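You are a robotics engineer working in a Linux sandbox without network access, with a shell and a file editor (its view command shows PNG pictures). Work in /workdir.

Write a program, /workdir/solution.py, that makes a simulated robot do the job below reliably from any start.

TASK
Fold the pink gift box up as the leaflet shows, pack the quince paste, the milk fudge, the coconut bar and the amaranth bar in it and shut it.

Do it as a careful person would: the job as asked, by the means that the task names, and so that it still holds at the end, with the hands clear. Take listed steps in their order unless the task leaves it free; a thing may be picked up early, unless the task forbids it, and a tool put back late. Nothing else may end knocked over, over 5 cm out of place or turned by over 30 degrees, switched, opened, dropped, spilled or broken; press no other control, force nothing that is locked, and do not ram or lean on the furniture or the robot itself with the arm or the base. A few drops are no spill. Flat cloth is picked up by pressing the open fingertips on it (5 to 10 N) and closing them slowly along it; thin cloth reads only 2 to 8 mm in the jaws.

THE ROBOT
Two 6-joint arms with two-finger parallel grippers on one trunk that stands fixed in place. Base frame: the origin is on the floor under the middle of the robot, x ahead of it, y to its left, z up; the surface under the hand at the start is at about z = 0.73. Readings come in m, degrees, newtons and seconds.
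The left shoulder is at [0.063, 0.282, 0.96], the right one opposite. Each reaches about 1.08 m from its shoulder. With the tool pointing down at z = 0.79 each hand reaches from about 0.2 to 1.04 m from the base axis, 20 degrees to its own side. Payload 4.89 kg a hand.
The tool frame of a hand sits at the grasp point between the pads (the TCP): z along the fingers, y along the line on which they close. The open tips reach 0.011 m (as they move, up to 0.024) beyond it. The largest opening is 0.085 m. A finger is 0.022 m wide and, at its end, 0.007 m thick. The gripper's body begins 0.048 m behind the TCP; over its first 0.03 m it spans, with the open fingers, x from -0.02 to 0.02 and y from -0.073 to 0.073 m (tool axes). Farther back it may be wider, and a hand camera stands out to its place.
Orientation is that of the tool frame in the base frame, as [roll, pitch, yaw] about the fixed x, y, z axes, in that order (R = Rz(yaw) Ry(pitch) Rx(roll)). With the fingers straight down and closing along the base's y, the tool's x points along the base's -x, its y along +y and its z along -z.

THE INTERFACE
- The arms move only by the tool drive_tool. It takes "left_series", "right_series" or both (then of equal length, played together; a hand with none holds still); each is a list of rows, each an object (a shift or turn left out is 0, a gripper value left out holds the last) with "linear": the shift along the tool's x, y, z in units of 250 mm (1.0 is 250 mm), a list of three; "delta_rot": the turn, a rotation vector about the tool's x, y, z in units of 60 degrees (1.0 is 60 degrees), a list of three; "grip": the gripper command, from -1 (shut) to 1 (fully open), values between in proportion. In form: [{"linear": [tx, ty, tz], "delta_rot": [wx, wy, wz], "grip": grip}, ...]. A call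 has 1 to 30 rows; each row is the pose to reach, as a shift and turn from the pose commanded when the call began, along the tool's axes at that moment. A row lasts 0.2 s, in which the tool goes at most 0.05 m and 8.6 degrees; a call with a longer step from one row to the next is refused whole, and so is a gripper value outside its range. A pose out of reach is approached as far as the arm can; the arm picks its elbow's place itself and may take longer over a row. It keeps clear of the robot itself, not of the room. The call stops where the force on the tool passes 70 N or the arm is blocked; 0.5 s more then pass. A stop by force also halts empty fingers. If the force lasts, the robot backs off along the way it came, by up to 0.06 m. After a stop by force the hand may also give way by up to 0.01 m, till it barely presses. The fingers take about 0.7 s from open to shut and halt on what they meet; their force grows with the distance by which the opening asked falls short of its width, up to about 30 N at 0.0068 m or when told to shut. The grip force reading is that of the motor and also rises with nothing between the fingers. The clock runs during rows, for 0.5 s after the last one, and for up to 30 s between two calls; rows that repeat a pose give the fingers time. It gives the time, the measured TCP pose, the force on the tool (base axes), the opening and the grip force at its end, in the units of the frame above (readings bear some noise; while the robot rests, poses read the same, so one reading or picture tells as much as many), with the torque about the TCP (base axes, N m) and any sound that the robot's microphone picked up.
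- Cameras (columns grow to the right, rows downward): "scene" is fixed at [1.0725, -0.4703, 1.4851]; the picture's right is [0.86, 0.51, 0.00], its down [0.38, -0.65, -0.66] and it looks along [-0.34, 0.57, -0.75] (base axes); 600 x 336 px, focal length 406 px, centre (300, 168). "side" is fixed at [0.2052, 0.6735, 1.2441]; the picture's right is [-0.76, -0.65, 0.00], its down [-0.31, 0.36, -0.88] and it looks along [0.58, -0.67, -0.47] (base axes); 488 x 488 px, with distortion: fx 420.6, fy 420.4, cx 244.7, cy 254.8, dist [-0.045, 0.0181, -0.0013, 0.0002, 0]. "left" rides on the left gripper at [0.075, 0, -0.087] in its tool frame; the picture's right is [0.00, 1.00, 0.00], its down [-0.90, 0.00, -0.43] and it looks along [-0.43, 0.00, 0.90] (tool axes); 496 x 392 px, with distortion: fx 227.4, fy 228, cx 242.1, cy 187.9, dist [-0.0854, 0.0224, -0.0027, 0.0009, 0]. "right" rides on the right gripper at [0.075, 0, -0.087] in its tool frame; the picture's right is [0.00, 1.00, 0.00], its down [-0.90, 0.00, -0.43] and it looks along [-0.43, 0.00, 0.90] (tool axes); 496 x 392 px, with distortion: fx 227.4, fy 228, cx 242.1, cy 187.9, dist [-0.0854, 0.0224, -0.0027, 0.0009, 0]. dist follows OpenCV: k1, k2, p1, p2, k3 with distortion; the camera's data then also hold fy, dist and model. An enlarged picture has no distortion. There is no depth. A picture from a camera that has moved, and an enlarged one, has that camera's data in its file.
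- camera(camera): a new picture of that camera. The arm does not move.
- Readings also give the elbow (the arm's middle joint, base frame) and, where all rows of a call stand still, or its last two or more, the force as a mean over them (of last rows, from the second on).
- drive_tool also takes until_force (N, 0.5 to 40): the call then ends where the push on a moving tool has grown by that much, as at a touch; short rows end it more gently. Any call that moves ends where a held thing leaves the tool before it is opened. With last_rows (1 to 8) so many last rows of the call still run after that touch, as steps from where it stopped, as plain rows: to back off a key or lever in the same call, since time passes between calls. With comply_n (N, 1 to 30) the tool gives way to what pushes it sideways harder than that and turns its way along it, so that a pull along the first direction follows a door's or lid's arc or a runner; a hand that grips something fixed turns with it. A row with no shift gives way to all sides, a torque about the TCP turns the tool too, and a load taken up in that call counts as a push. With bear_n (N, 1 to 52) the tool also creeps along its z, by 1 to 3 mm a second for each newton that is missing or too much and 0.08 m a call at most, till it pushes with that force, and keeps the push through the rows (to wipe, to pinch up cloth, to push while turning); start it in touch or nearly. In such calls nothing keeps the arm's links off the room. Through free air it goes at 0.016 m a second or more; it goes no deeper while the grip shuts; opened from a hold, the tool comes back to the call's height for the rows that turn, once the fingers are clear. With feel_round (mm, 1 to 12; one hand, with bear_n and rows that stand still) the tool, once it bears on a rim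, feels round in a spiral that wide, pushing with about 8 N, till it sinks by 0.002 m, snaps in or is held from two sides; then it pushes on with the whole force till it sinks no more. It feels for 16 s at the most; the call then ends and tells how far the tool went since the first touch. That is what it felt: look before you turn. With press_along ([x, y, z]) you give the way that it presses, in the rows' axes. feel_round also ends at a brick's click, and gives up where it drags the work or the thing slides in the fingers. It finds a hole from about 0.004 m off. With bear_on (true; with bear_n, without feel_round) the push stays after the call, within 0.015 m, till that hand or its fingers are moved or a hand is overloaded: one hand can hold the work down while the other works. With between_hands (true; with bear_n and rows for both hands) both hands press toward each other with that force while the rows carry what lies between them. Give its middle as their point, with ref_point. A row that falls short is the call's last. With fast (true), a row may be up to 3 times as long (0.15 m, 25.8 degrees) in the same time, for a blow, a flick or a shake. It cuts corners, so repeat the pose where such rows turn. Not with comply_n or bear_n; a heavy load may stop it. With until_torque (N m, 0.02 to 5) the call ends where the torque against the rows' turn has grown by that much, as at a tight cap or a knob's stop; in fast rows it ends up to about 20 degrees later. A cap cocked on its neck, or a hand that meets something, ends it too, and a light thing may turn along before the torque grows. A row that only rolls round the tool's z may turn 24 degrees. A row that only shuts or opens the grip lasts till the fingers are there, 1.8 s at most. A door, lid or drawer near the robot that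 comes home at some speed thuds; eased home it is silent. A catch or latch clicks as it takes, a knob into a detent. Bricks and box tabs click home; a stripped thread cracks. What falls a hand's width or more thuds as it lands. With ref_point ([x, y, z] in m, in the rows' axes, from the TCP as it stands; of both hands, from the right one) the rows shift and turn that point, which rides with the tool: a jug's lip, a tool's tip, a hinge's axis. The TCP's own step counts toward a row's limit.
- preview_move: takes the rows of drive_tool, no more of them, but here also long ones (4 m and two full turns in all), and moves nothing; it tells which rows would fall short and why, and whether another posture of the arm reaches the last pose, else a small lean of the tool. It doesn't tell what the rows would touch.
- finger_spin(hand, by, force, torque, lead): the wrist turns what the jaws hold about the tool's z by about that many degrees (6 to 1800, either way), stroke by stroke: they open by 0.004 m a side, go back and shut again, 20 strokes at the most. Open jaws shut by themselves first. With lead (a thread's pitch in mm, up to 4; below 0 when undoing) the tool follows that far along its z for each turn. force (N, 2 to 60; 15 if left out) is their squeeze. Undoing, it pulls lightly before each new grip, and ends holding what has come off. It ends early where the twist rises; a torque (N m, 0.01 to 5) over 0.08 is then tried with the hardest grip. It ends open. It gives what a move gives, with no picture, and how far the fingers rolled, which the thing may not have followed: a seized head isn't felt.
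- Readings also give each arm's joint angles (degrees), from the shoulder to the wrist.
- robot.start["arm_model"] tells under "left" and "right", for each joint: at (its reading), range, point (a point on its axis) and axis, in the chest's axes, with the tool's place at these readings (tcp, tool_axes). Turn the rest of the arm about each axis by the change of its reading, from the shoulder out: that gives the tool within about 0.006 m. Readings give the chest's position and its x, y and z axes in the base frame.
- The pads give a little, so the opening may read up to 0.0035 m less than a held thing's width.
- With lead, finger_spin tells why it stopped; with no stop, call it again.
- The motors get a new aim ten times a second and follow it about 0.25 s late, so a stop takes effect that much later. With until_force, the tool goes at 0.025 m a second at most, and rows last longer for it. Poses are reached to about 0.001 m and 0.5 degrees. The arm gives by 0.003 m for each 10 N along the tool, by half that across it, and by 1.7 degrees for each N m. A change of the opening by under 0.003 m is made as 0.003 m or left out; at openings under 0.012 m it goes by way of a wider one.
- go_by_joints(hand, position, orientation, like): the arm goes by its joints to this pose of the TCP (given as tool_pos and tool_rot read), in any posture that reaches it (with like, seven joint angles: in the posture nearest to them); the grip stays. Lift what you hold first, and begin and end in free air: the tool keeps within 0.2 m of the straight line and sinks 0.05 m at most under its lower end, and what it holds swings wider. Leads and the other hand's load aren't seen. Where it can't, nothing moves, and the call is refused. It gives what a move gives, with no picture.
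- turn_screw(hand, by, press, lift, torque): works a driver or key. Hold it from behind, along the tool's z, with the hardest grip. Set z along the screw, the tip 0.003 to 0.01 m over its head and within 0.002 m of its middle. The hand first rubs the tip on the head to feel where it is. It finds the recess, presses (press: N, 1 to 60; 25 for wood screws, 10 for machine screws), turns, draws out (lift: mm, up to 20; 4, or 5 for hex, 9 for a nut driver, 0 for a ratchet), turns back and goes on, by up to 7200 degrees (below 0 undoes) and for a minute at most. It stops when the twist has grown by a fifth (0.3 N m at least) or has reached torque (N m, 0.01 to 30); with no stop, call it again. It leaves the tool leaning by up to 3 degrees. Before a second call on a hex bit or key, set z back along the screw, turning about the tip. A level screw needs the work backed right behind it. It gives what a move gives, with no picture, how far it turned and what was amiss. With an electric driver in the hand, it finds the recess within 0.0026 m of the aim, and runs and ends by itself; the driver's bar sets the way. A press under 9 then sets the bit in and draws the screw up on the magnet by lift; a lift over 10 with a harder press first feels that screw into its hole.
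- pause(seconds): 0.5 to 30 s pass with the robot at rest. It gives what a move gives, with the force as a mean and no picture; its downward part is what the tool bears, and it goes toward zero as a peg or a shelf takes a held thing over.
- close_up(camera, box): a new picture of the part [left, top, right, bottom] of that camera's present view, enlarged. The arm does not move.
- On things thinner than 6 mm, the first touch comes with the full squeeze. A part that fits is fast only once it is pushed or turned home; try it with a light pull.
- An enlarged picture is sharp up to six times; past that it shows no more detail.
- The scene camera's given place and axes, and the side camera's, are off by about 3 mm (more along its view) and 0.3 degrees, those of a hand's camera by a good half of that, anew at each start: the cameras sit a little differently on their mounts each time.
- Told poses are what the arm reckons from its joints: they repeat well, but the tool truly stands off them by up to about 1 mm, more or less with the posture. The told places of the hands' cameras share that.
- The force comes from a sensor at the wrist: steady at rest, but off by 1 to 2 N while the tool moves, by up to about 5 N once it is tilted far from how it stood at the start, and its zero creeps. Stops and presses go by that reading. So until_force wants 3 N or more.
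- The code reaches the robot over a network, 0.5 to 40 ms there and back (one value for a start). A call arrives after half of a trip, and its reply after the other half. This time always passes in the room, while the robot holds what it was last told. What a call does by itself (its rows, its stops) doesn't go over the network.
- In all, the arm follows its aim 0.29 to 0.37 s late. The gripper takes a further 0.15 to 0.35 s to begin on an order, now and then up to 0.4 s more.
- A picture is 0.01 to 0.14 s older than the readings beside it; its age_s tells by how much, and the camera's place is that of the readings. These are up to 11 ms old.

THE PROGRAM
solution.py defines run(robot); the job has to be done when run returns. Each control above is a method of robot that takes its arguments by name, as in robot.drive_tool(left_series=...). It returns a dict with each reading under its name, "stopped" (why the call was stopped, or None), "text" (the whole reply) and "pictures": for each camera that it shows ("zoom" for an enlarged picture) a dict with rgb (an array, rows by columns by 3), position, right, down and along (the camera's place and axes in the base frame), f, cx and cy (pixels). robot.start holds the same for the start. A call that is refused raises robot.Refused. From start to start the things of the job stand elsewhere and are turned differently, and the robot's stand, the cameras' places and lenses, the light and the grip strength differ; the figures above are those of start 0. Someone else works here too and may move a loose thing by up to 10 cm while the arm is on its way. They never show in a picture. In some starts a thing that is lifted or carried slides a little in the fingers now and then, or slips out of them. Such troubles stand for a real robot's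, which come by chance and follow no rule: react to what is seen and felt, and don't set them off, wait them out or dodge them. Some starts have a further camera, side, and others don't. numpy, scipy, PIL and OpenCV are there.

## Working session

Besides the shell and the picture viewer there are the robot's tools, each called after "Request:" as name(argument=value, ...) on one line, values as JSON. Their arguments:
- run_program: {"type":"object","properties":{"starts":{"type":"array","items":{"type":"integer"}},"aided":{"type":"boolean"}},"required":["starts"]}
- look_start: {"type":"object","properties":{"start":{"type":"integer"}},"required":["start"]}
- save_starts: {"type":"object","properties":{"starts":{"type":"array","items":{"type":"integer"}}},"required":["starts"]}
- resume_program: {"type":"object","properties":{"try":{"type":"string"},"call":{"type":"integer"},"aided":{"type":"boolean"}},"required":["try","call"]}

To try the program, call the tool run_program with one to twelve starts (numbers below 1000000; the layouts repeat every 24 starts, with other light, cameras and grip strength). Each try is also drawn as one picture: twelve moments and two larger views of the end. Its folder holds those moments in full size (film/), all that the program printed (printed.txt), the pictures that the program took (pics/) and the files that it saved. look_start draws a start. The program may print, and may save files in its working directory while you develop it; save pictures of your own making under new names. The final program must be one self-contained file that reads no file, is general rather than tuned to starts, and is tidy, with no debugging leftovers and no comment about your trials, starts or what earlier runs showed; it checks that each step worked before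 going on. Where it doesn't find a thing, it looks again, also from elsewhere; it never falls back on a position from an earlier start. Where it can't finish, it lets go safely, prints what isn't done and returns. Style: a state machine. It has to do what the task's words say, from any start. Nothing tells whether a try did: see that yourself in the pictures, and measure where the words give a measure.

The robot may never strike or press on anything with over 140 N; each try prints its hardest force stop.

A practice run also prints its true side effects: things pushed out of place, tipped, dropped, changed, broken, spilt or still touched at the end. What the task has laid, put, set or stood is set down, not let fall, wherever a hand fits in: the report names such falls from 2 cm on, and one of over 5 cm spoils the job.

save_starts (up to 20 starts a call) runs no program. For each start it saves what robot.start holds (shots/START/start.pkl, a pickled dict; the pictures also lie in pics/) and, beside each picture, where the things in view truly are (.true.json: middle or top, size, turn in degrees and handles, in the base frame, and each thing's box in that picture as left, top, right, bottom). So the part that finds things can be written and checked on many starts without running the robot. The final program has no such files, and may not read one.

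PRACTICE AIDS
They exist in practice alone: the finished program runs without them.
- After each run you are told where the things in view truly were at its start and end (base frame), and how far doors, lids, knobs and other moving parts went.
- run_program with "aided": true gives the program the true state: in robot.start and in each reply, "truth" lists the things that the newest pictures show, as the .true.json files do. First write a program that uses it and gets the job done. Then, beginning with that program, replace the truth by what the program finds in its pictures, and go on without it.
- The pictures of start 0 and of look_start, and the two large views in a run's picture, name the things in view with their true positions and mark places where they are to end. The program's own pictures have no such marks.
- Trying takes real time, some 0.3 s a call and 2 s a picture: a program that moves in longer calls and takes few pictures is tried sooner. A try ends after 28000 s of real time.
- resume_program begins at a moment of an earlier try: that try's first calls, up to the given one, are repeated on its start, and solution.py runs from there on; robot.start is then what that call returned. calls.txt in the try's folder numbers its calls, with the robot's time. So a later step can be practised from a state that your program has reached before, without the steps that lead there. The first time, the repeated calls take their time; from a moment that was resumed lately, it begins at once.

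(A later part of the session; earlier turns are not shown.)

```bash
cd /workdir; ls; ls runs | tail -5; cat runs/087_start51/log.txt | cut -c1-260 | tail -60; cat dev/x82.py
```

```text
__pycache__
dev
pics
runs
shots
solution.py
src
src_before_tidy
src_v2
start0
tmp
081_start55
081_start56
081_start57
081_start58
087_start51
held l [-34.5   1.5   2. ] [-2. -6. 25.] r [190.    9.4 179.2] [1. 0. 1.] [0.1321, -0.4199, 1.3792] [0.3011, 0.3471, 1.3029]
s45.0 0 l [-34.3   1.5   2. ] [-1. -5. 25.] r [  96.4 -141.4  106.5] [ 1. -0.  1.] [0.148, -0.3599, 1.3709] [0.3011, 0.3471, 1.3029]
s45.0 1 l [-34.3   1.6   2. ] [-1. -6. 25.] r [  31.6 -135.5  -31.4] [ 0. -0.  1.] [0.296, -0.2208, 1.253] [0.3011, 0.3471, 1.3029]
s20 0 l [-34.5   2.    2.1] [-2. -4. 24.] r [ 32.  -99.4 -29.6] [ 1. -6.  1.] [0.306, -0.237, 1.254] [0.3011, 0.3471, 1.3029]
s20 1 l [-34.5   2.2   2.1] [-1. -4. 24.] r [  32.  -103.2  -20.8] [-0. -1. -0.] [0.297, -0.2399, 1.2629] [0.3011, 0.3471, 1.3029]
s20 2 l [-34.5   2.2   2.2] [-2. -4. 24.] r [  32.  -106.2   -6.6] [ 0. -2. -1.] [0.2849, -0.248, 1.2769] [0.3011, 0.3471, 1.3029]
s20 3 l [-34.5   2.2   2.1] [-2. -4. 25.] r [  32.4 -105.     4. ] [ 0. -2. -2.] [0.276, -0.255, 1.2869] [0.3011, 0.3471, 1.3029]
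s20 4 l [-34.5   2.2   2.1] [-2. -4. 25.] r [  32.  -100.8   14.9] [ 1. -2. -1.] [0.2671, -0.2629, 1.296] [0.3011, 0.3471, 1.3029]
s20 5 l [-34.5   2.2   2.1] [-2. -4. 24.] r [ 32.  -94.4  23.3] [ 0. -2. -2.] [0.2619, -0.2699, 1.3029] [0.3011, 0.3471, 1.3029]
s20 6 l [-34.5   2.3   2.1] [-2. -4. 24.] r [ 31.9 -85.8  30.6] [ 1. -3. -1.] [0.258, -0.2767, 1.3079] [0.3011, 0.3471, 1.3029]
s20 7 l [-34.4   2.3   2.1] [-2. -4. 24.] r [ 32.2 -75.9  35. ] [-1. -3. -1.] [0.2571, -0.281, 1.3101] [0.3011, 0.3471, 1.3029]
s20 8 l [-34.5   2.3   2.1] [-2. -4. 25.] r [ 32.  -65.2  37.1] [ 0. -3.  2.] [0.259, -0.284, 1.3099] [0.3011, 0.3471, 1.3029]
s20 9 l [-34.5   2.3   2.1] [-1. -3. 24.] r [ 32.4 -55.3  36.1] [ 0. -3. -1.] [0.2481, -0.2968, 1.3208] [0.3011, 0.3471, 1.3029]
s20 10 l [-34.4   2.3   2.1] [-2. -3. 24.] r [ 32.7 -45.5  33.8] [-1. -3.  1.] [0.2439, -0.305, 1.326] [0.3011, 0.3471, 1.3029]
s20 11 l [-34.5   2.3   2.2] [-1. -3. 25.] r [ 32.3 -36.4  28.4] [-0. -3.  1.] [0.2459, -0.309, 1.326] [0.3011, 0.3471, 1.3029]
s20 12 l [-34.5   2.3   2.2] [-2. -3. 24.] r [ 32.4 -32.6  24.5] [ 0. -6.  4.] [0.249, -0.309, 1.3238] [0.3011, 0.3471, 1.3029]
s20 13 l [-34.4   2.4   2.2] [-1. -3. 24.] r [ 32.4 -29.2  20.1] [ 0. -9.  9.] [0.2529, -0.308, 1.3221] [0.3011, 0.3471, 1.3029]
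s25 0 l [-34.3   2.6   2.2] [-1. -3. 25.] r [ 32.3 -36.1  27.9] [ 0. -1.  1.] [0.2459, -0.3081, 1.3259] [0.3012, 0.3467, 1.3032]
s25 1 l [-34.3   2.6   2.2] [-1. -3. 24.] r [ 32.2 -47.5  34.8] [ 0. -1.  1.] [0.2451, -0.303, 1.3241] [0.3012, 0.3467, 1.3032]
s25 2 l [-34.3   2.6   2.1] [-1. -3. 25.] r [ 32.  -61.1  37.1] [ 1. -1.  1.] [0.255, -0.2881, 1.3139] [0.3012, 0.3467, 1.3032]
s25 3 l [-34.3   2.6   2.2] [-1. -3. 25.] r [ 31.9 -75.4  35.2] [ 0. -0.  1.] [0.2571, -0.2812, 1.31] [0.3012, 0.3467, 1.3032]
s25 4 l [-34.3   2.6   2.2] [-2. -3. 24.] r [ 70.2 -90.4  99.9] [ 0. -1.  1.] [0.1839, -0.3409, 1.359] [0.3012, 0.3467, 1.3032]
[237s #164] end
def experiment(job,spy):
    a=job.arms; box=job.frame(); move=a.move
    def show(tag):
        o=[tag]
        for h in (box.holder,box.worker):
            p,R=a.pose(h); o+=[h[0],box.from_base(p+R[:,2]*tip_reach(a.width(h))/1000).round(1),(box.axes.T@np.array(a.reading[h+'_ft_force'])).round(0)]
        print(*o,a.reading[box.worker+'_elbow'],a.reading[box.holder+'_elbow'])
    job.hold(box,press_base,release_base); show('held')
    def slow(ways,stride=45.,swing=8.,watch=None,**o):
        for h,way in ways.items():
            for i,w in enumerate(way):
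                move({h:[w]},stride,swing,watch,**o); show(f's{stride} {i}')
                if stride==20 and i in (8,10): spy.r.camera(camera='side'); spy.r.camera(camera='scene')
    a.move=slow; set_front_wall(a,box)
```

```bash
cd /workdir; cat src/a_core.py src/b_card.py
```

```text
"""Folds the pink gift box, packs the four sweets in it and shuts it.

Sweets that lie in the way are set aside, and the flat blank is dragged to the table's near edge, where a finger can get
under the card. One hand holds the box while the other folds it in the leaflet's order: back wall, front wall, ears,
side walls. Then the sweets go in, and wings, flap and lid are closed. After each step the hands' cameras compare the
box with a model of the card, and the state machine in `Job` goes on with the first step that does not show as done.

Lengths are in m in the base frame and in mm in a `BoxFrame`; angles are in degrees.
A lean is the three arguments of `attitude`.
"""
import math
import re
from collections import Counter
from enum import Enum, auto
from itertools import permutations

import cv2
import numpy as np
from scipy.spatial.transform import Rotation

HANDS = ("left", "right")
OPENING = 85.0
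UP = np.array([0.0, 0.0, 1.0])
DOWN = -UP
TABLE_HEIGHT = 0.73
ARM_REACH = 0.905


class Setback(Exception):
    """A step could not be carried out."""


# -------- Geometry and the arms ---------------------------------------------------------------------------------------

def sin(degrees):
    return math.sin(math.radians(degrees))


def cos(degrees):
    return math.cos(math.radians(degrees))


def unit(vector):
    vector = np.asarray(vector, float)
    return vector / np.linalg.norm(vector)


def turn(axis, degrees):
    return Rotation.from_rotvec(unit(axis) * math.radians(degrees)).as_matrix()


def heading(degrees):
    return np.array([cos(degrees), sin(degrees), 0.0])


def wrapped(degrees, period=360.0):
    return (degrees + period / 2) % period - period / 2


def attitude(tilt, toward, camera):
    """Tool axes: fingers down, camera at azimuth `camera`, then leant by `tilt` toward azimuth `toward`."""
    x = heading(camera)
    return turn(heading(toward + 90), tilt) @ np.column_stack([x, np.cross(DOWN, x), DOWN])


def tip_reach(width):
    """How far (mm) the fingertips stand out beyond the TCP at an opening."""
    return math.sqrt(58.0 ** 2 - (width / 2 - 5) ** 2) - 33.7


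def tip_corners(axes, width):
    """The outer corners of the fingertips, from the middle between them."""
    half = width / 2 + 6.5
    return np.array([(x, y, 0.0) for x in (-11, 11) for y in (-half, half)]) @ axes.T


class Arms:
    """Drives the hands through waypoints (position in m, axes, opening in mm or None) of the base frame."""

    def __init__(self, robot):
        self.robot = robot
        self.reading = robot.start
        self.clicks = 0
        self.aim = {hand: self.pose(hand) for hand in HANDS}
        self.shoulders = {hand: np.add(self.reading["chest position"], self.reading["arm_model"][hand]["point"][0])
                          for hand in HANDS}

    def pose(self, hand):
        angles = self.reading[hand + "_tool_rot"]
        return np.array(self.reading[hand + "_tool_pos"], float), Rotation.from_euler("xyz", angles, True).as_matrix()

    def width(self, hand):
        return self.reading[hand + "_gripper_width"] * 1000

    def squeeze(self, hand):
        return self.reading[hand + "_grip_force"]

    def settle(self, *hands):
        """In free air the measured pose is the commanded one."""
        for hand in hands:
            self.aim[hand] = self.pose(hand)

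    def _steps(self, hand, way, stride, swing):
        position, axes = self.aim[hand]
        steps = []
        for goal, goal_axes, width in way:
            rotation = Rotation.from_matrix(axes.T @ goal_axes).as_rotvec()
            need = max(np.linalg.norm(goal - position) * 1000 / stride, math.degrees(np.linalg.norm(rotation)) / swing)
            count = max(1, math.ceil(need - 1e-9))
            for share in np.arange(1, count + 1) / count:
                steps.append((position + (goal - position) * share,
                              axes @ Rotation.from_rotvec(rotation * share).as_matrix(), width))
            position, axes = goal, goal_axes
        return steps

    def _rows(self, hand, steps):
        position, axes = self.aim[hand]
        rows = []
        for goal, goal_axes, width in steps:
            row = {"linear": (axes.T @ (goal - position) / 0.25).tolist(),
                   "delta_rot": (Rotation.from_matrix(axes.T @ goal_axes).as_rotvec(degrees=True) / 60).tolist()}
            if width is not None:
                row["grip"] = float(np.clip(2 * width / OPENING - 1, -1, 1))
            rows.append(row)
        return rows

    def move(self, ways, stride=45.0, swing=8.0, watch=None, **options):
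        """Plays one way for each hand named, in rows of at most `stride` mm and `swing` degrees.

        The robot also stops where it feels something leave the fingers; `watch` is called then."""
        steps = {hand: self._steps(hand, way, stride, swing) for hand, way in ways.items()}
        length = max(map(len, steps.values()))
        for series in steps.values():
            series += [series[-1]] * (length - len(series))
        for first in range(0, length, 30):
            part = {hand: series[first:first + 30] for hand, series in steps.items()}
            rows = {hand + "_series": self._rows(hand, series) for hand, series in part.items()}
            self.reading = self.robot.drive_tool(**rows, **options)
            self.clicks += self.reading["text"].count("click")
            stopped = self.reading["stopped"]
            if stopped:
                self.settle(*ways)
                if "left the tool" not in stopped:
                    raise Setback(stopped)
                if watch:
                    watch()
                row = first + int(re.search(r"row (\d+)", self.reading["text"])[1]) - 1
                rest = {hand: series[row:] for hand, series in steps.items()}
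                return self.move(rest, stride, swing, watch, **options)
            for hand, series in part.items():
                self.aim[hand] = series[-1][:2]

    def fly(self, ways, **options):
        """A move that ends in free air."""
        self.move(ways, **options)
        self.settle(*ways)
        for hand, way in ways.items():
            if np.linalg.norm(self.aim[hand][0] - way[-1][0]) > 0.01:
                raise Setback(f"the {hand} hand fell short")

    def stretch(self, hand, waypoint):
        """How far (m) a waypoint takes the wrist from the shoulder."""
        return np.linalg.norm(waypoint[0] - 0.24 * waypoint[1][..., 2] - self.shoulders[hand], axis=-1)

    def bear(self, hand, newtons, stay=False):
        """Presses the hand straight down on what is just under it."""
        position, axes = self.aim[hand]
        options = {"bear_on": True} if stay else {}
        self.move({hand: [(position, axes, None)] * 8}, bear_n=newtons, press_along=(axes.T @ DOWN).tolist(), **options)
        self.settle(hand)

    def lift_off(self, *hands):
        """Takes the hands off what they press on."""
        self.settle(*hands)
        self.move({hand: [self.raised(hand, 22)] for hand in hands}, stride=8)
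        self.settle(*hands)

    def withdraw(self, hand):
        """Draws a hand back along its fingers, then up until it is clear of everything."""
        self.settle(hand)
        position, axes = self.aim[hand]
        if position[2] < TABLE_HEIGHT + 0.26:
            back = position - 0.06 * axes[:, 2]
            clear = np.r_[back[:2], max(back[2], TABLE_HEIGHT + 0.26)]
            self.move({hand: [(back, axes, None), (clear, axes, None)]}, stride=25)
            self.settle(hand)

    def grip(self, hand, width):
        self.move({hand: [(*self.aim[hand], width)]})

    def wait(self, seconds):
        self.reading = self.robot.pause(seconds=seconds)

    def raised(self, hand, mm, width=None):
        position, axes = self.aim[hand]
        return position + UP * mm / 1000, axes, width


class BoxFrame:
    """The box's own frame, in mm: X to its right, Y toward its lid, Z up from the table.

    With side = -1 everything is mirrored, so that one description serves both hands."""

    def __init__(self, origin, yaw, side=1):
        self.origin, self.yaw, self.side = np.asarray(origin, float), yaw, side
        self.axes = turn(UP, yaw) @ np.diag([side, 1.0, 1.0])
        self.worker, self.holder = HANDS[::-1] if side > 0 else HANDS

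    def facing(self, side):
        return BoxFrame(self.origin, self.yaw, side)

    def mirror(self):
        return self.facing(-self.side)

    def to_base(self, point):
        return self.origin + np.asarray(point, float) @ self.axes.T / 1000

    def from_base(self, point):
        return (np.asarray(point, float) - self.origin) @ self.axes * 1000

    def tips(self, point, lean, width=0.0):
        """The waypoint that puts the middle between the fingertips at a point."""
        axes = self.axes @ attitude(*lean) @ np.diag([1.0, self.side, 1.0])
        return self.to_base(point) - axes[:, 2] * tip_reach(width) / 1000, axes, width

    def corner(self, point, lean, push=DOWN, width=0.0):
        """The waypoint that puts at a point the corner or edge of the fingertips that leads along `push`."""
        corners = tip_corners(attitude(*lean), width)
        lead = corners @ unit(push)
        return self.tips(np.asarray(point, float) - corners[lead > lead.max() - 0.3].mean(0), lean, width)

    def touching(self, point, lean, push, width=0.0):
        """The waypoint at which the fingertips, centred over a point of a face, just touch it along `push`."""
        push = unit(push)
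        lead = (tip_corners(attitude(*lean), width) @ push).max()
        return self.tips(np.asarray(point, float) - push * lead, lean, width)


# -------- The card ----------------------------------------------------------------------------------------------------

CARD = 1.6
HALF_WIDTH, HALF_DEPTH, WALL, LID, FLAP = 83.4, 53.4, 52.4, 104.5, 46.4
RIM = CARD / 2 + WALL


def rectangle(x0, x1, y0, y1):
    return [(x0, y0), (x1, y0), (x1, y1), (x0, y1)]


def arc(x, y, radius, first, last):
    return [(x + radius * cos(angle), y + radius * sin(angle)) for angle in np.linspace(first, last, 7)]


def mirrored(outline, x=1, y=1):
    return [(x * point[0], y * point[1]) for point in outline]


def blank_panels():
    """For each panel: the panel it hangs on, a point of its hinge, the way it points from there, and its outline.

    All hinges read 0 degrees when flat and 90 when shut."""
    panels = {
        "base": (None, (0, 0), (0, 1), rectangle(-85.85, 85.85, -53.4, 53.4)),
        "front wall": ("base", (0, -53.4), (0, -1),
                       [(-83.4, -53.4), (-83.4, -105.7), *arc(0, -105.7, 11, 180, 0), (83.4, -105.7), (83.4, -53.4)]),
        "back wall": ("base", (0, 53.4), (0, 1), rectangle(-83.4, 83.4, 53.4, 105.8)),
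        "lid": ("back wall", (0, 105.8), (0, 1), rectangle(-77.8, 77.8, 105.8, 210.3)),
        "flap": ("lid", (0, 210.3), (0, 1),
                 [(73.6, 210.3), *arc(49.6, 232.7, 24, 0, 90), *arc(-49.6, 232.7, 24, 90, 180), (-73.6, 210.3)])}
    ear = [(83.4, 55.5), (129, 56), (132.7, 59.7), (132.7, 88), (108, 102), (83.4, 104)]
    inner = [(142.65, 51.3), (192.8, 48.2), (192.8, 37.5), (194.6, 37.5), (194.6, 18.5), (192.8, 18.5)]
    wing = [(77.8, 107.8), (85, 108.8), (92, 112.7), (99.5, 119), (107, 128.5), (114, 140), (121.5, 152),
            (121.5, 189.5), (77.8, 205.5)]
    for side, hand in ((-1, "left"), (1, "right")):
        for name, parent, hinge, outline in (
                ("front ear", "front wall", 83.4, mirrored(ear, y=-1)), ("back ear", "back wall", 83.4, ear),
                ("outer wall", "base", 85.85, rectangle(85.85, 137.8, -54.3, 54.3)),
                ("wall top", hand + " outer wall", 137.8, rectangle(137.8, 142.65, -51.5, 51.5)),
                ("inner wall", hand + " wall top", 142.65, inner + mirrored(inner[::-1], y=-1)),
                ("wing", "lid", 77.8, wing)):
            panels[f"{hand} {name}"] = (parent, (side * hinge, 0), (side, 0), mirrored(outline, x=side))
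    return panels


def edge_points(outline, spacing=5.0):
    """Points along an outline, and the way out of it at each."""
    corners = np.array([(x, y, 0.0) for x, y in outline])
    following = np.roll(corners, -1, 0)
    sense = np.sign(np.cross(corners, following)[:, 2].sum())
    points, outward = [], []
    for first, last in zip(corners, following):
        count = round(np.linalg.norm(last - first) / spacing)
        points += [first + (last - first) * (step + 0.5) / count for step in range(count)]
        outward += [sense * unit(np.cross(last - first, UP))] * count
    return np.array(points), np.array(outward)


PANELS = blank_panels()
OUTLINES = {name: np.array([(x, y, 0.0) for x, y in panel[3]]) for name, panel in PANELS.items()}
EDGES = {name: edge_points(panel[3]) for name, panel in PANELS.items()}


def folded(box, angles, parts):
    """Where points given on the flat panels are in the base frame, with the hinges at these angles."""
    places = {None: (np.eye(3), UP * CARD / 2)}
    for name, (parent, hinge, outward, _) in PANELS.items():
        rotation, shift = places[parent]
        fold, pivot = turn((outward[1], -outward[0], 0), angles.get(name, 0.0)), np.array([*hinge, 0.0])
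        places[name] = rotation @ fold, shift + rotation @ (pivot - fold @ pivot)
    return {name: box.facing(1).to_base(points @ places[name][0].T + places[name][1]) for name, points in parts.items()}
```

```bash
cd /workdir; cat src/c_vision.py src/d_scene.py
```

```text
# -------- Seeing the box ----------------------------------------------------------------------------------------------

PINK, DARK = (157, 111, 106), 3.5
AREA = ((0.44, -0.6), (1.12, 0.6))


class View:
    """An enlarged picture from a hand's camera. Its channels: redness, yellowness and brightness, all logarithmic."""

    def __init__(self, hand, picture, mount=np.zeros(6), gains=1):
        self.hand, self.mount = hand, mount
        self.position = np.array(picture["position"], float)
        self.axes = np.column_stack([picture["right"], picture["down"], picture["along"]]).astype(float)
        self.focal, self.centre = picture["f"], np.array([picture["cx"], picture["cy"]]) - 0.5
        self.rgb = cv2.GaussianBlur(np.float32(picture["rgb"]), (0, 0), 0.7)
        self.develop(gains)

    def develop(self, gains):
        red, green, blue = cv2.split(np.log(self.rgb * np.float32(gains) + 10))
        self.colour = cv2.merge([red - green, (red + green) / 2 - blue, (red + green + blue) / 3])

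    def project(self, points, mount=None):
        """Pixels of base-frame points. `mount` corrects the camera's place (mm) and aim (degrees)."""
        mount = self.mount if mount is None else mount
        seen = (points - self.position) @ self.axes - mount[:3] / 1000
        seen = seen + np.cross(seen, np.radians(mount[3:]))
        return self.centre + self.focal * seen[..., :2] / np.maximum(seen[..., 2:], 1e-3)

    def read(self, pixels):
        """The colours at an array (rows, columns, 2) of pixels; NaN outside the picture."""
        return cv2.remap(self.colour, np.float32(np.clip(pixels, -9, 9999)), None, cv2.INTER_LINEAR,
                         borderValue=(math.nan,) * 3)


class Eyes:
    """Takes pictures with the hands' cameras, enlarged round what matters."""

    def __init__(self, arms):
        self.arms = arms
        self.mounts = {hand: np.zeros(6) for hand in HANDS}
        self.gains = dict.fromkeys(HANDS, 1)
        self.whole = {hand: (View(hand, arms.robot.camera(camera=hand)["pictures"][hand]), *arms.pose(hand))
                      for hand in HANDS}

    def look(self, points, *hands):
        """Views from hands that have only just stopped."""
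        self.arms.wait(0.5)
        return self.glance(points, *hands)

    def glance(self, points, *hands):
        views = []
        for hand in hands:
            whole, first, first_axes = self.whole[hand]
            position, axes = self.arms.pose(hand)
            pixels = whole.project(first + (points - position) @ axes @ first_axes.T)
            frame = np.clip([pixels.min(0) - 12, pixels.max(0) + 12], 0, whole.colour.shape[1::-1])
            if np.any(frame[1] - frame[0] < 24):
                raise Setback(f"the {hand} camera does not show what it should")
            reply = self.arms.robot.close_up(camera=hand, box=np.int32(frame).ravel().tolist())
            views.append(View(hand, reply["pictures"]["zoom"], self.mounts[hand], self.gains[hand]))
        return views

    def balance(self, views, blank):
        """Takes each camera's colour cast and exposure from the flat blank, and evens them out from here on."""
        for view in views:
            card = view.rgb[coverage(view, blank, {}) > 0]
            if len(card) > 1000:
                self.gains[view.hand] = PINK / np.maximum(np.median(card, 0), 1)
                view.develop(self.gains[view.hand])


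class Grid:
    """A level raster in the base frame: rows along x, columns along y."""

    def __init__(self, low, high, step):
        self.low, self.step = np.array(low[:2], float), step
        self.x, self.y = np.meshgrid(np.arange(low[0], high[0], step), np.arange(low[1], high[1], step), indexing="ij")

    def points(self, height):
        return np.dstack([self.x, self.y, np.full_like(self.x, height)])

    def photo(self, view, height):
        return view.read(view.project(self.points(height)))

    def place(self, cell):
        return self.low + np.asarray(cell) * self.step

    def paint(self, outlines):
        """The cells inside any of these base-frame polygons."""
        mask = np.zeros(self.x.shape, np.uint8)
        for outline in outlines:
            cells = (np.asarray(outline)[:, :2] - self.low) / self.step
            cv2.fillPoly(mask, [np.int32(np.round(cells[:, ::-1] * 16))], 1, shift=4)
        return mask > 0

    def gauge(self, mask):
        """A function that tells how near (mm) a set of base-frame points comes to these cells."""
        distance = np.minimum(cv2.distanceTransform(np.uint8(~mask), cv2.DIST_L2, 5), 999) * self.step * 1000

        def nearest(points):
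            cells = np.clip(np.int32(np.round((points[..., :2] - self.low) / self.step)), 0, np.array(mask.shape) - 1)
            return distance[cells[..., 0], cells[..., 1]].min(-1)

        return nearest


def blend(photos):
    """The mean of the photos that show each cell; NaN where none does."""
    photos = np.array(photos)
    count = np.isfinite(photos).sum(0)
    return np.where(count > 0, np.nansum(photos, 0) / np.maximum(count, 1), np.nan).astype(np.float32)


def grown(mask, cells):
    return cv2.distanceTransform(np.uint8(~mask), cv2.DIST_L2, 5) <= cells


def filtered(image, kernel):
    """The mean of an image over a mask centred on each cell."""
    return cv2.filter2D(image, -1, np.float32(kernel / kernel.sum()))


def silhouette(view, box, angles):
    """The panels' outlines as the camera sees them against the table."""
    return [view.position + (outline - view.position) * ((view.position[2] - box.origin[2])
                                                         / np.maximum(view.position[2] - outline[:, 2:], 0.02))
            for outline in folded(box, angles, OUTLINES).values()]


def search_box(views, guess, angles, yaws):
    """The box's rough pose: where its shape is redder than its surroundings by most.

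    The whole area is searched; `guess` only gives the perspective under which standing panels are seen."""
    grid = Grid(*AREA, 0.004)
    photos = np.array([grid.photo(view, TABLE_HEIGHT) for view in views])
    photos -= np.nanmedian(photos, (1, 2), keepdims=True)
    redness = np.clip(photos[..., 0] - np.maximum(photos[..., 1] - 0.2, 0) - 0.15, -0.1, 0.25)
    redness = np.float32(np.nan_to_num(redness) / np.maximum(np.isfinite(redness).sum(0), 1))
    stamp = Grid(guess.origin - 70 * grid.step, guess.origin + 70.5 * grid.step, grid.step)
    best = (-math.inf, None)
    for yaw in yaws:
        shapes = [stamp.paint(silhouette(view, BoxFrame(guess.origin, yaw), angles)) for view in views]
        contrast = sum(filtered(red, shape) - filtered(red, grown(shape, 6) & ~shape)
                       for red, shape in zip(redness, shapes))
        cell = np.unravel_index(contrast.argmax(), contrast.shape)
        if contrast[cell] > best[0]:
            best = contrast[cell], BoxFrame((*grid.place(cell), TABLE_HEIGHT), yaw)
    return best[1]


def edge_places(box, angles, out=0, along=0):
    """The base-frame places of all panels' edge points, moved this far (mm) out of each panel and along its edge."""
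    parts = {name: points + out * outward + along * np.cross(outward, UP) for name, (points, outward) in EDGES.items()}
    return np.vstack(list(folded(box, angles, parts).values()))


def coverage(view, box, angles):
    """The pixels in which the camera would see card."""
    covered = np.zeros(view.colour.shape[:2], np.uint8)
    for outline in folded(box, angles, OUTLINES).values():
        cv2.fillPoly(covered, [np.int32(np.clip(view.project(outline), -4000, 4000) * 16)], 1, shift=4)
    return covered


def card_votes(view, box, angles):
    """For each pixel: 1 if it has the card's tint, -1 if it has another, 0 if it is too dark to tell."""
    redness, yellowness, brightness = cv2.split(view.colour)
    sample = (coverage(view, box, angles) > 0) & (brightness > DARK) & (redness > 0.1)
    pink = np.median(view.colour[sample], 0) if sample.any() else (1.0, 0.0)
    return np.where((redness > 0.6 * pink[0]) & (yellowness < pink[1] + 0.17), 1, -1) * (brightness > DARK)


def likeliest(views, box, angles, settings):
    """The setting of some hinges under which the box's shape covers the pink in the views best."""
    votes = [card_votes(view, box, angles) for view in views]
    return max(settings, key=lambda setting: sum(np.sum(vote * coverage(view, box, {**angles, **setting}))
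                                                 for view, vote in zip(views, votes)))


def in_place(views, box, angles):
    """Whether the box's shape covers the pink better where the box is thought to be than a little beside that."""
    votes = [card_votes(view, box, angles) for view in views]
    margins = []
    for shift in ((16, 0, 0), (-16, 0, 0), (0, 16, 0), (0, -16, 0)):
        beside = BoxFrame(box.to_base(shift), box.yaw)
        changes = [np.int8(coverage(view, box, angles)) - np.int8(coverage(view, beside, angles)) for view in views]
        margins.append(sum(np.sum(vote * change) for vote, change in zip(votes, changes))
                       / max(1, sum(map(np.count_nonzero, changes))))
    return np.mean(margins) > 0.25 and min(margins) > -0.25


def edge_angle(view, box, angles, name):
    """A turned ear or wing stands against other card, so its angle is found from the contrast across its upper edge.

    Where no such edge stands out, it has not been turned."""
    points, outward = EDGES[name]
    upper = points[(outward[:, 1] * np.sign(points[:, 1]) > 0.6) & (abs(points[:, 0] - PANELS[name][1][0]) > 8)]

    def contrast(angle):
        pixels = view.project(folded(box, {**angles, name: angle}, {name: upper})[name])
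        normal = unit(pixels[-1] - pixels[0])[::-1] * (1, -1)
        profile = view.read(pixels[:, None] + np.arange(-4, 5)[:, None] * normal)[..., 2]
        return np.median(np.nan_to_num(np.ptp(profile, axis=1)))

    contrasts = {angle: contrast(angle) for angle in range(30, 125, 3)}
    best = max(contrasts, key=contrasts.get)
    return best if contrasts[best] > 0.11 + 2 * np.median(list(contrasts.values())) else 0


def outline_marks(view, box, angles, reach):
    """Looks up to `reach` mm across the model's silhouette for the step from pink card to something else.

    Returns which edge points are on the silhouette, which of them were found, their pixels and normals."""
    points = edge_places(box, angles)
    pixels = view.project(points)
    tangents = view.project(edge_places(box, angles, along=1)) - pixels
    tangents /= np.linalg.norm(tangents, axis=1, keepdims=True) + 1e-9
    normals = tangents[:, ::-1] * (1, -1)
    normals *= np.sign(np.sum(normals * (view.project(edge_places(box, angles, out=1)) - pixels), 1, keepdims=True))
    scale = view.focal / np.linalg.norm(points - view.position, axis=1)[:, None, None] / 1000

    def across(offsets, shift=0.0):
        return np.float32(pixels[:, None] + scale * (offsets[:, None] * normals[:, None] + shift * tangents[:, None]))

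    probes = across(np.array([-4.0, 2.5, 5.0]))
    cover = cv2.remap(coverage(view, box, angles), probes, None, cv2.INTER_NEAREST, borderValue=2)
    on_outline = (cover == (1, 0, 0)).all(1)
    offsets = np.arange(-reach - 3, reach + 3.1, 0.5)
    profile = np.mean([view.read(across(offsets, shift)) for shift in (-1.5, 0, 1.5)], 0)
    smooth = cv2.blur(profile, (5, 1))
    drop = np.nan_to_num(smooth[:, :-6, 0] - smooth[:, 6:, 0])
    drop[~(smooth[:, 6:, 2] > DARK) | ~(smooth[:, :-6, 0] > 0.1) | ~(smooth[:, :-6, 1] < 0.45)] = 0
    near_peak = abs(np.arange(drop.shape[1]) - drop.argmax(1)[:, None]) < 7
    weights = np.maximum(drop - drop.max(1, keepdims=True) * 0.6, 0) * near_peak
    found = on_outline & (drop.max(1) > 0.1)
    distance = weights @ offsets[3:-3] / (weights.sum(1) + 1e-9)
    return on_outline, found, pixels + scale[:, 0] * distance[:, None] * normals, normals / scale[:, 0]


def fit_box(views, box, angles, mounts=None):
    """Fits the box's pose and, if given, the cameras' mounts to the silhouette in the views.

    Returns the pose and the share of the silhouette that agrees with it."""
    hands = list(mounts or ())
    spread = np.r_[30, 30, 10, [1.5, 1.5, 2, 0.2, 0.2, 0.2] * len(hands)]

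    def model(values):
        pose = BoxFrame(box.origin + (values[0] / 1000, values[1] / 1000, 0), box.yaw + values[2])
        return pose, dict(zip(hands, values[3:].reshape(-1, 6)))

    def misses(values, marks):
        pose, moved = model(values)
        points = edge_places(pose, angles)
        return np.concatenate([np.sum((view.project(points, moved.get(view.hand)) - pixels) * normals, 1)[found]
                               for view, (_, found, pixels, normals) in zip(views, marks)])

    values = np.zeros(len(spread))
    for reach in (14, 7, 4, 3):
        marks = [outline_marks(view, model(values)[0], angles, reach) for view in views]
        for _ in range(4):
            miss = misses(values, marks)
            slopes = np.array([misses(values + step, marks) - miss for step in np.eye(len(values)) * 0.01]) * 100
            weighted = slopes * 0.3 / (1 + (miss * 4 / reach) ** 2)
            values -= np.linalg.solve(weighted @ slopes.T + np.diag(spread ** -2.0),
                                      weighted @ miss + values / spread ** 2)
    pose, moved = model(values)
    for hand in hands:
        mounts[hand][:] = moved[hand]
    return pose, np.sum(abs(misses(values, marks)) < 1.8) / max(40, sum(mark[0].sum() for mark in marks))


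def box_points(box, *settings):
    """The corners of all panels under each of these settings of the hinges."""
    return np.vstack([outline for angles in settings for outline in folded(box, angles, OUTLINES).values()])


# -------- Seeing the table and the sweets -----------------------------------------------------------------------------

class Table:
    """The table round the blank: its near edge and where its top is bare."""

    def __init__(self, views, grid, box):
        self.grid = grid
        card = grown(grid.paint(folded(box, {}, OUTLINES).values()), 4)
        strangeness = np.min([self._strangeness([view for view in views if view.hand == hand], box, card)
                              for hand in HANDS], 0)
        self.edge = self._near_edge(np.where(card, np.nan, strangeness))
        self.behind_edge = self.inland(grid.points(TABLE_HEIGHT)) > 0
        bare = strangeness < 0.09
        parts = cv2.connectedComponents(np.uint8(~grown(~grown(bare | card, 3), 3) & self.behind_edge))[1]
        self.bare = parts == np.bincount(parts[card & self.behind_edge]).argmax()

    def _strangeness(self, views, box, card):
        """How far each cell's tint is from that of the table next to the blank. Warm or cool light counts for less."""
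        photo = blend([self.grid.photo(view, box.origin[2]) for view in views])
        photo = cv2.medianBlur(np.nan_to_num(photo, nan=9.0), 5)
        ring = grown(card, 20) & ~card & (photo[..., 2] < 9)
        if ring.sum() < 500:
            return np.full(card.shape, 9.0)
        redder, yellower, _ = cv2.split(photo - np.median(photo[ring], 0))
        return np.hypot(np.maximum(redder, -0.45 * redder), yellower - 0.7 * redder)

    def _near_edge(self, strangeness):
        """The line x = slope * y + offset along which the table's colour begins."""
        window = np.lib.stride_tricks.sliding_window_view(np.minimum(strangeness, 0.15), 8, 0)
        step = np.nan_to_num(window[..., :4].mean(-1) - window[..., 4:].mean(-1)) * (strangeness[:-7] < 3)
        rows = np.indices(step.shape)[0]
        best = (-math.inf,)
        for slope in np.arange(-0.2, 0.2, 0.002):
            lines = np.int32(rows - slope * self.grid.y[:-7] / self.grid.step + 200.5)
            votes = np.bincount(lines.ravel(), step.ravel())
            best = max(best, (votes.max(), slope, self.grid.low[0] + (votes.argmax() - 196.5) * self.grid.step))
        return best[1:]

    def inland(self, points):
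        """How far (mm) base-frame points lie behind the near edge."""
        return (points[..., 0] - np.polyval(self.edge, points[..., 1])) * 1000

    def open_ground(self):
        """Where something of a sweet's size has mostly bare table round it."""
        ring = abs(np.hypot(*(np.indices((49, 49)) - 24)) * self.grid.step - 0.041) < 0.006
        return self.behind_edge & (filtered(np.float32(self.bare | ~self.behind_edge), ring) > 0.55)


SWEET_LENGTH, SWEET_WIDTH, SWEET_HEIGHT = 58.0, 34.0, 17.0
# How much redder and yellower each sweet's ends are than its paper band, in the order of packing.
TINTS = {"quince paste": (0.68, 0.36), "milk fudge": (0.30, 0.42),
         "coconut bar": (0.21, 0.99), "amaranth bar": (0.12, 0.32)}
SWEET_EDGE = edge_points(rectangle(-29, 29, -17, 17))[0]


class Sweet(BoxFrame):
    """A sweet lying flat: X runs along it."""

    def __init__(self, origin, yaw, score=0.0, tint=None):
        super().__init__(origin, yaw)
        self.score, self.tint = score, tint

    def outline(self):
        return self.to_base(SWEET_EDGE)


def search_sweets(views, grid, yaws, count, allowed=True, near=None):
    """The best matches for a pale band between two warm-coloured ends.

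    From close to a place `near`, the sides show as well and make a sweet look broader."""
    photo = np.full((*grid.x.shape, 3), np.nan, np.float32)
    nearest = np.full(grid.x.shape, np.inf)
    for view in views:
        part = grid.photo(view, TABLE_HEIGHT + SWEET_HEIGHT / 2000)
        distance = np.hypot(grid.x - view.position[0], grid.y - view.position[1]) + ~(part[..., 2] > DARK)
        better = np.isfinite(part[..., 0]) & (distance < nearest)
        photo[better], nearest[better] = part[better], distance[better]
    seen = np.isfinite(nearest) & allowed
    redness, yellowness, brightness = cv2.split(np.nan_to_num(photo))
    warmth = yellowness + 0.15 * redness
    sight = UP if near is None else views[0].position - near
    reach = round(0.052 / grid.step)
    cells = np.dstack(np.indices((2 * reach + 1,) * 2) - reach) * grid.step * 1000
    scores = []
    for yaw in yaws:
        along, across = (cells @ heading(yaw + quarter)[:2] for quarter in (0, 90))
        skew, side_skew = (sight @ heading(yaw + quarter) / sight[2] * SWEET_HEIGHT / 2 for quarter in (0, 90))
        long, wide = SWEET_LENGTH / 2 + abs(skew), SWEET_WIDTH / 2 + abs(side_skew)

        def share(value, low, high):
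            return np.clip(np.minimum(value - low, high - value) / (grid.step * 1000) + 0.5, 0, 1)

        band = share(along + skew, -12, 12) * share(across, -wide, wide)
        pale, dull = filtered(brightness - warmth, band), filtered(warmth, band)
        cues = []
        for way in (1, -1):
            end = share(way * along, 12 - way * skew, long) * share(across, -wide, wide)
            beyond = share(way * along, 12 - way * skew, long + 7) * share(across, -wide - 7, wide + 7) - end
            flank = share(along + skew, -12, 12) * share(way * across, wide, wide + 7)
            warm = filtered(warmth, end)
            cues += [warm - dull, warm - filtered(warmth, beyond), pale - filtered(brightness - warmth, end),
                     filtered(brightness, band) - filtered(brightness, flank) + 0.1]
        scores.append(np.prod(np.maximum(cues, 0), 0) ** (1 / len(cues)))
    score, angle = np.max(scores, 0) * seen, np.argmax(scores, 0)
    sweets = []
    for _ in range(count):
        cell = np.unravel_index(score.argmax(), score.shape)
        sweet = Sweet((*grid.place(cell), TABLE_HEIGHT), yaws[angle[cell]], score[cell])
        if sweet.score < 0.25:
            break
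        ends, band = (grid.paint(sweet.to_base([(x, y, 0) for x, y in rectangle(*span, -12, 12)]) for span in spans)
                      for spans in (((16, 25), (-25, -16)), ((-9, 9),)))
        sweet.tint = (np.nanmedian(photo[ends], 0) - np.nanmedian(photo[band], 0))[:2]
        score[grown(grid.paint([sweet.outline()]), 0.015 / grid.step)] = 0
        sweets.append(sweet)
    return sweets


def confirm_sweet(view, sweet):
    """The exact pose of a sweet that lies about where it is thought to; None if it does not."""
    grid = Grid(sweet.origin - 0.07, sweet.origin + 0.07, 0.001)
    close = np.hypot(grid.x - sweet.origin[0], grid.y - sweet.origin[1]) < 0.016
    found = search_sweets([view], grid, sweet.yaw + np.arange(-15, 16, 3), 1, close, sweet.origin)
    return found[0] if found else None


def named(sweets, names):
    """Gives each sweet the name that suits its tint."""
    order = min(permutations(names, len(sweets)),
                key=lambda order: sum(np.sum((sweet.tint - TINTS[name]) ** 2) for name, sweet in zip(order, sweets)))
    return dict(zip(order, sweets))
```

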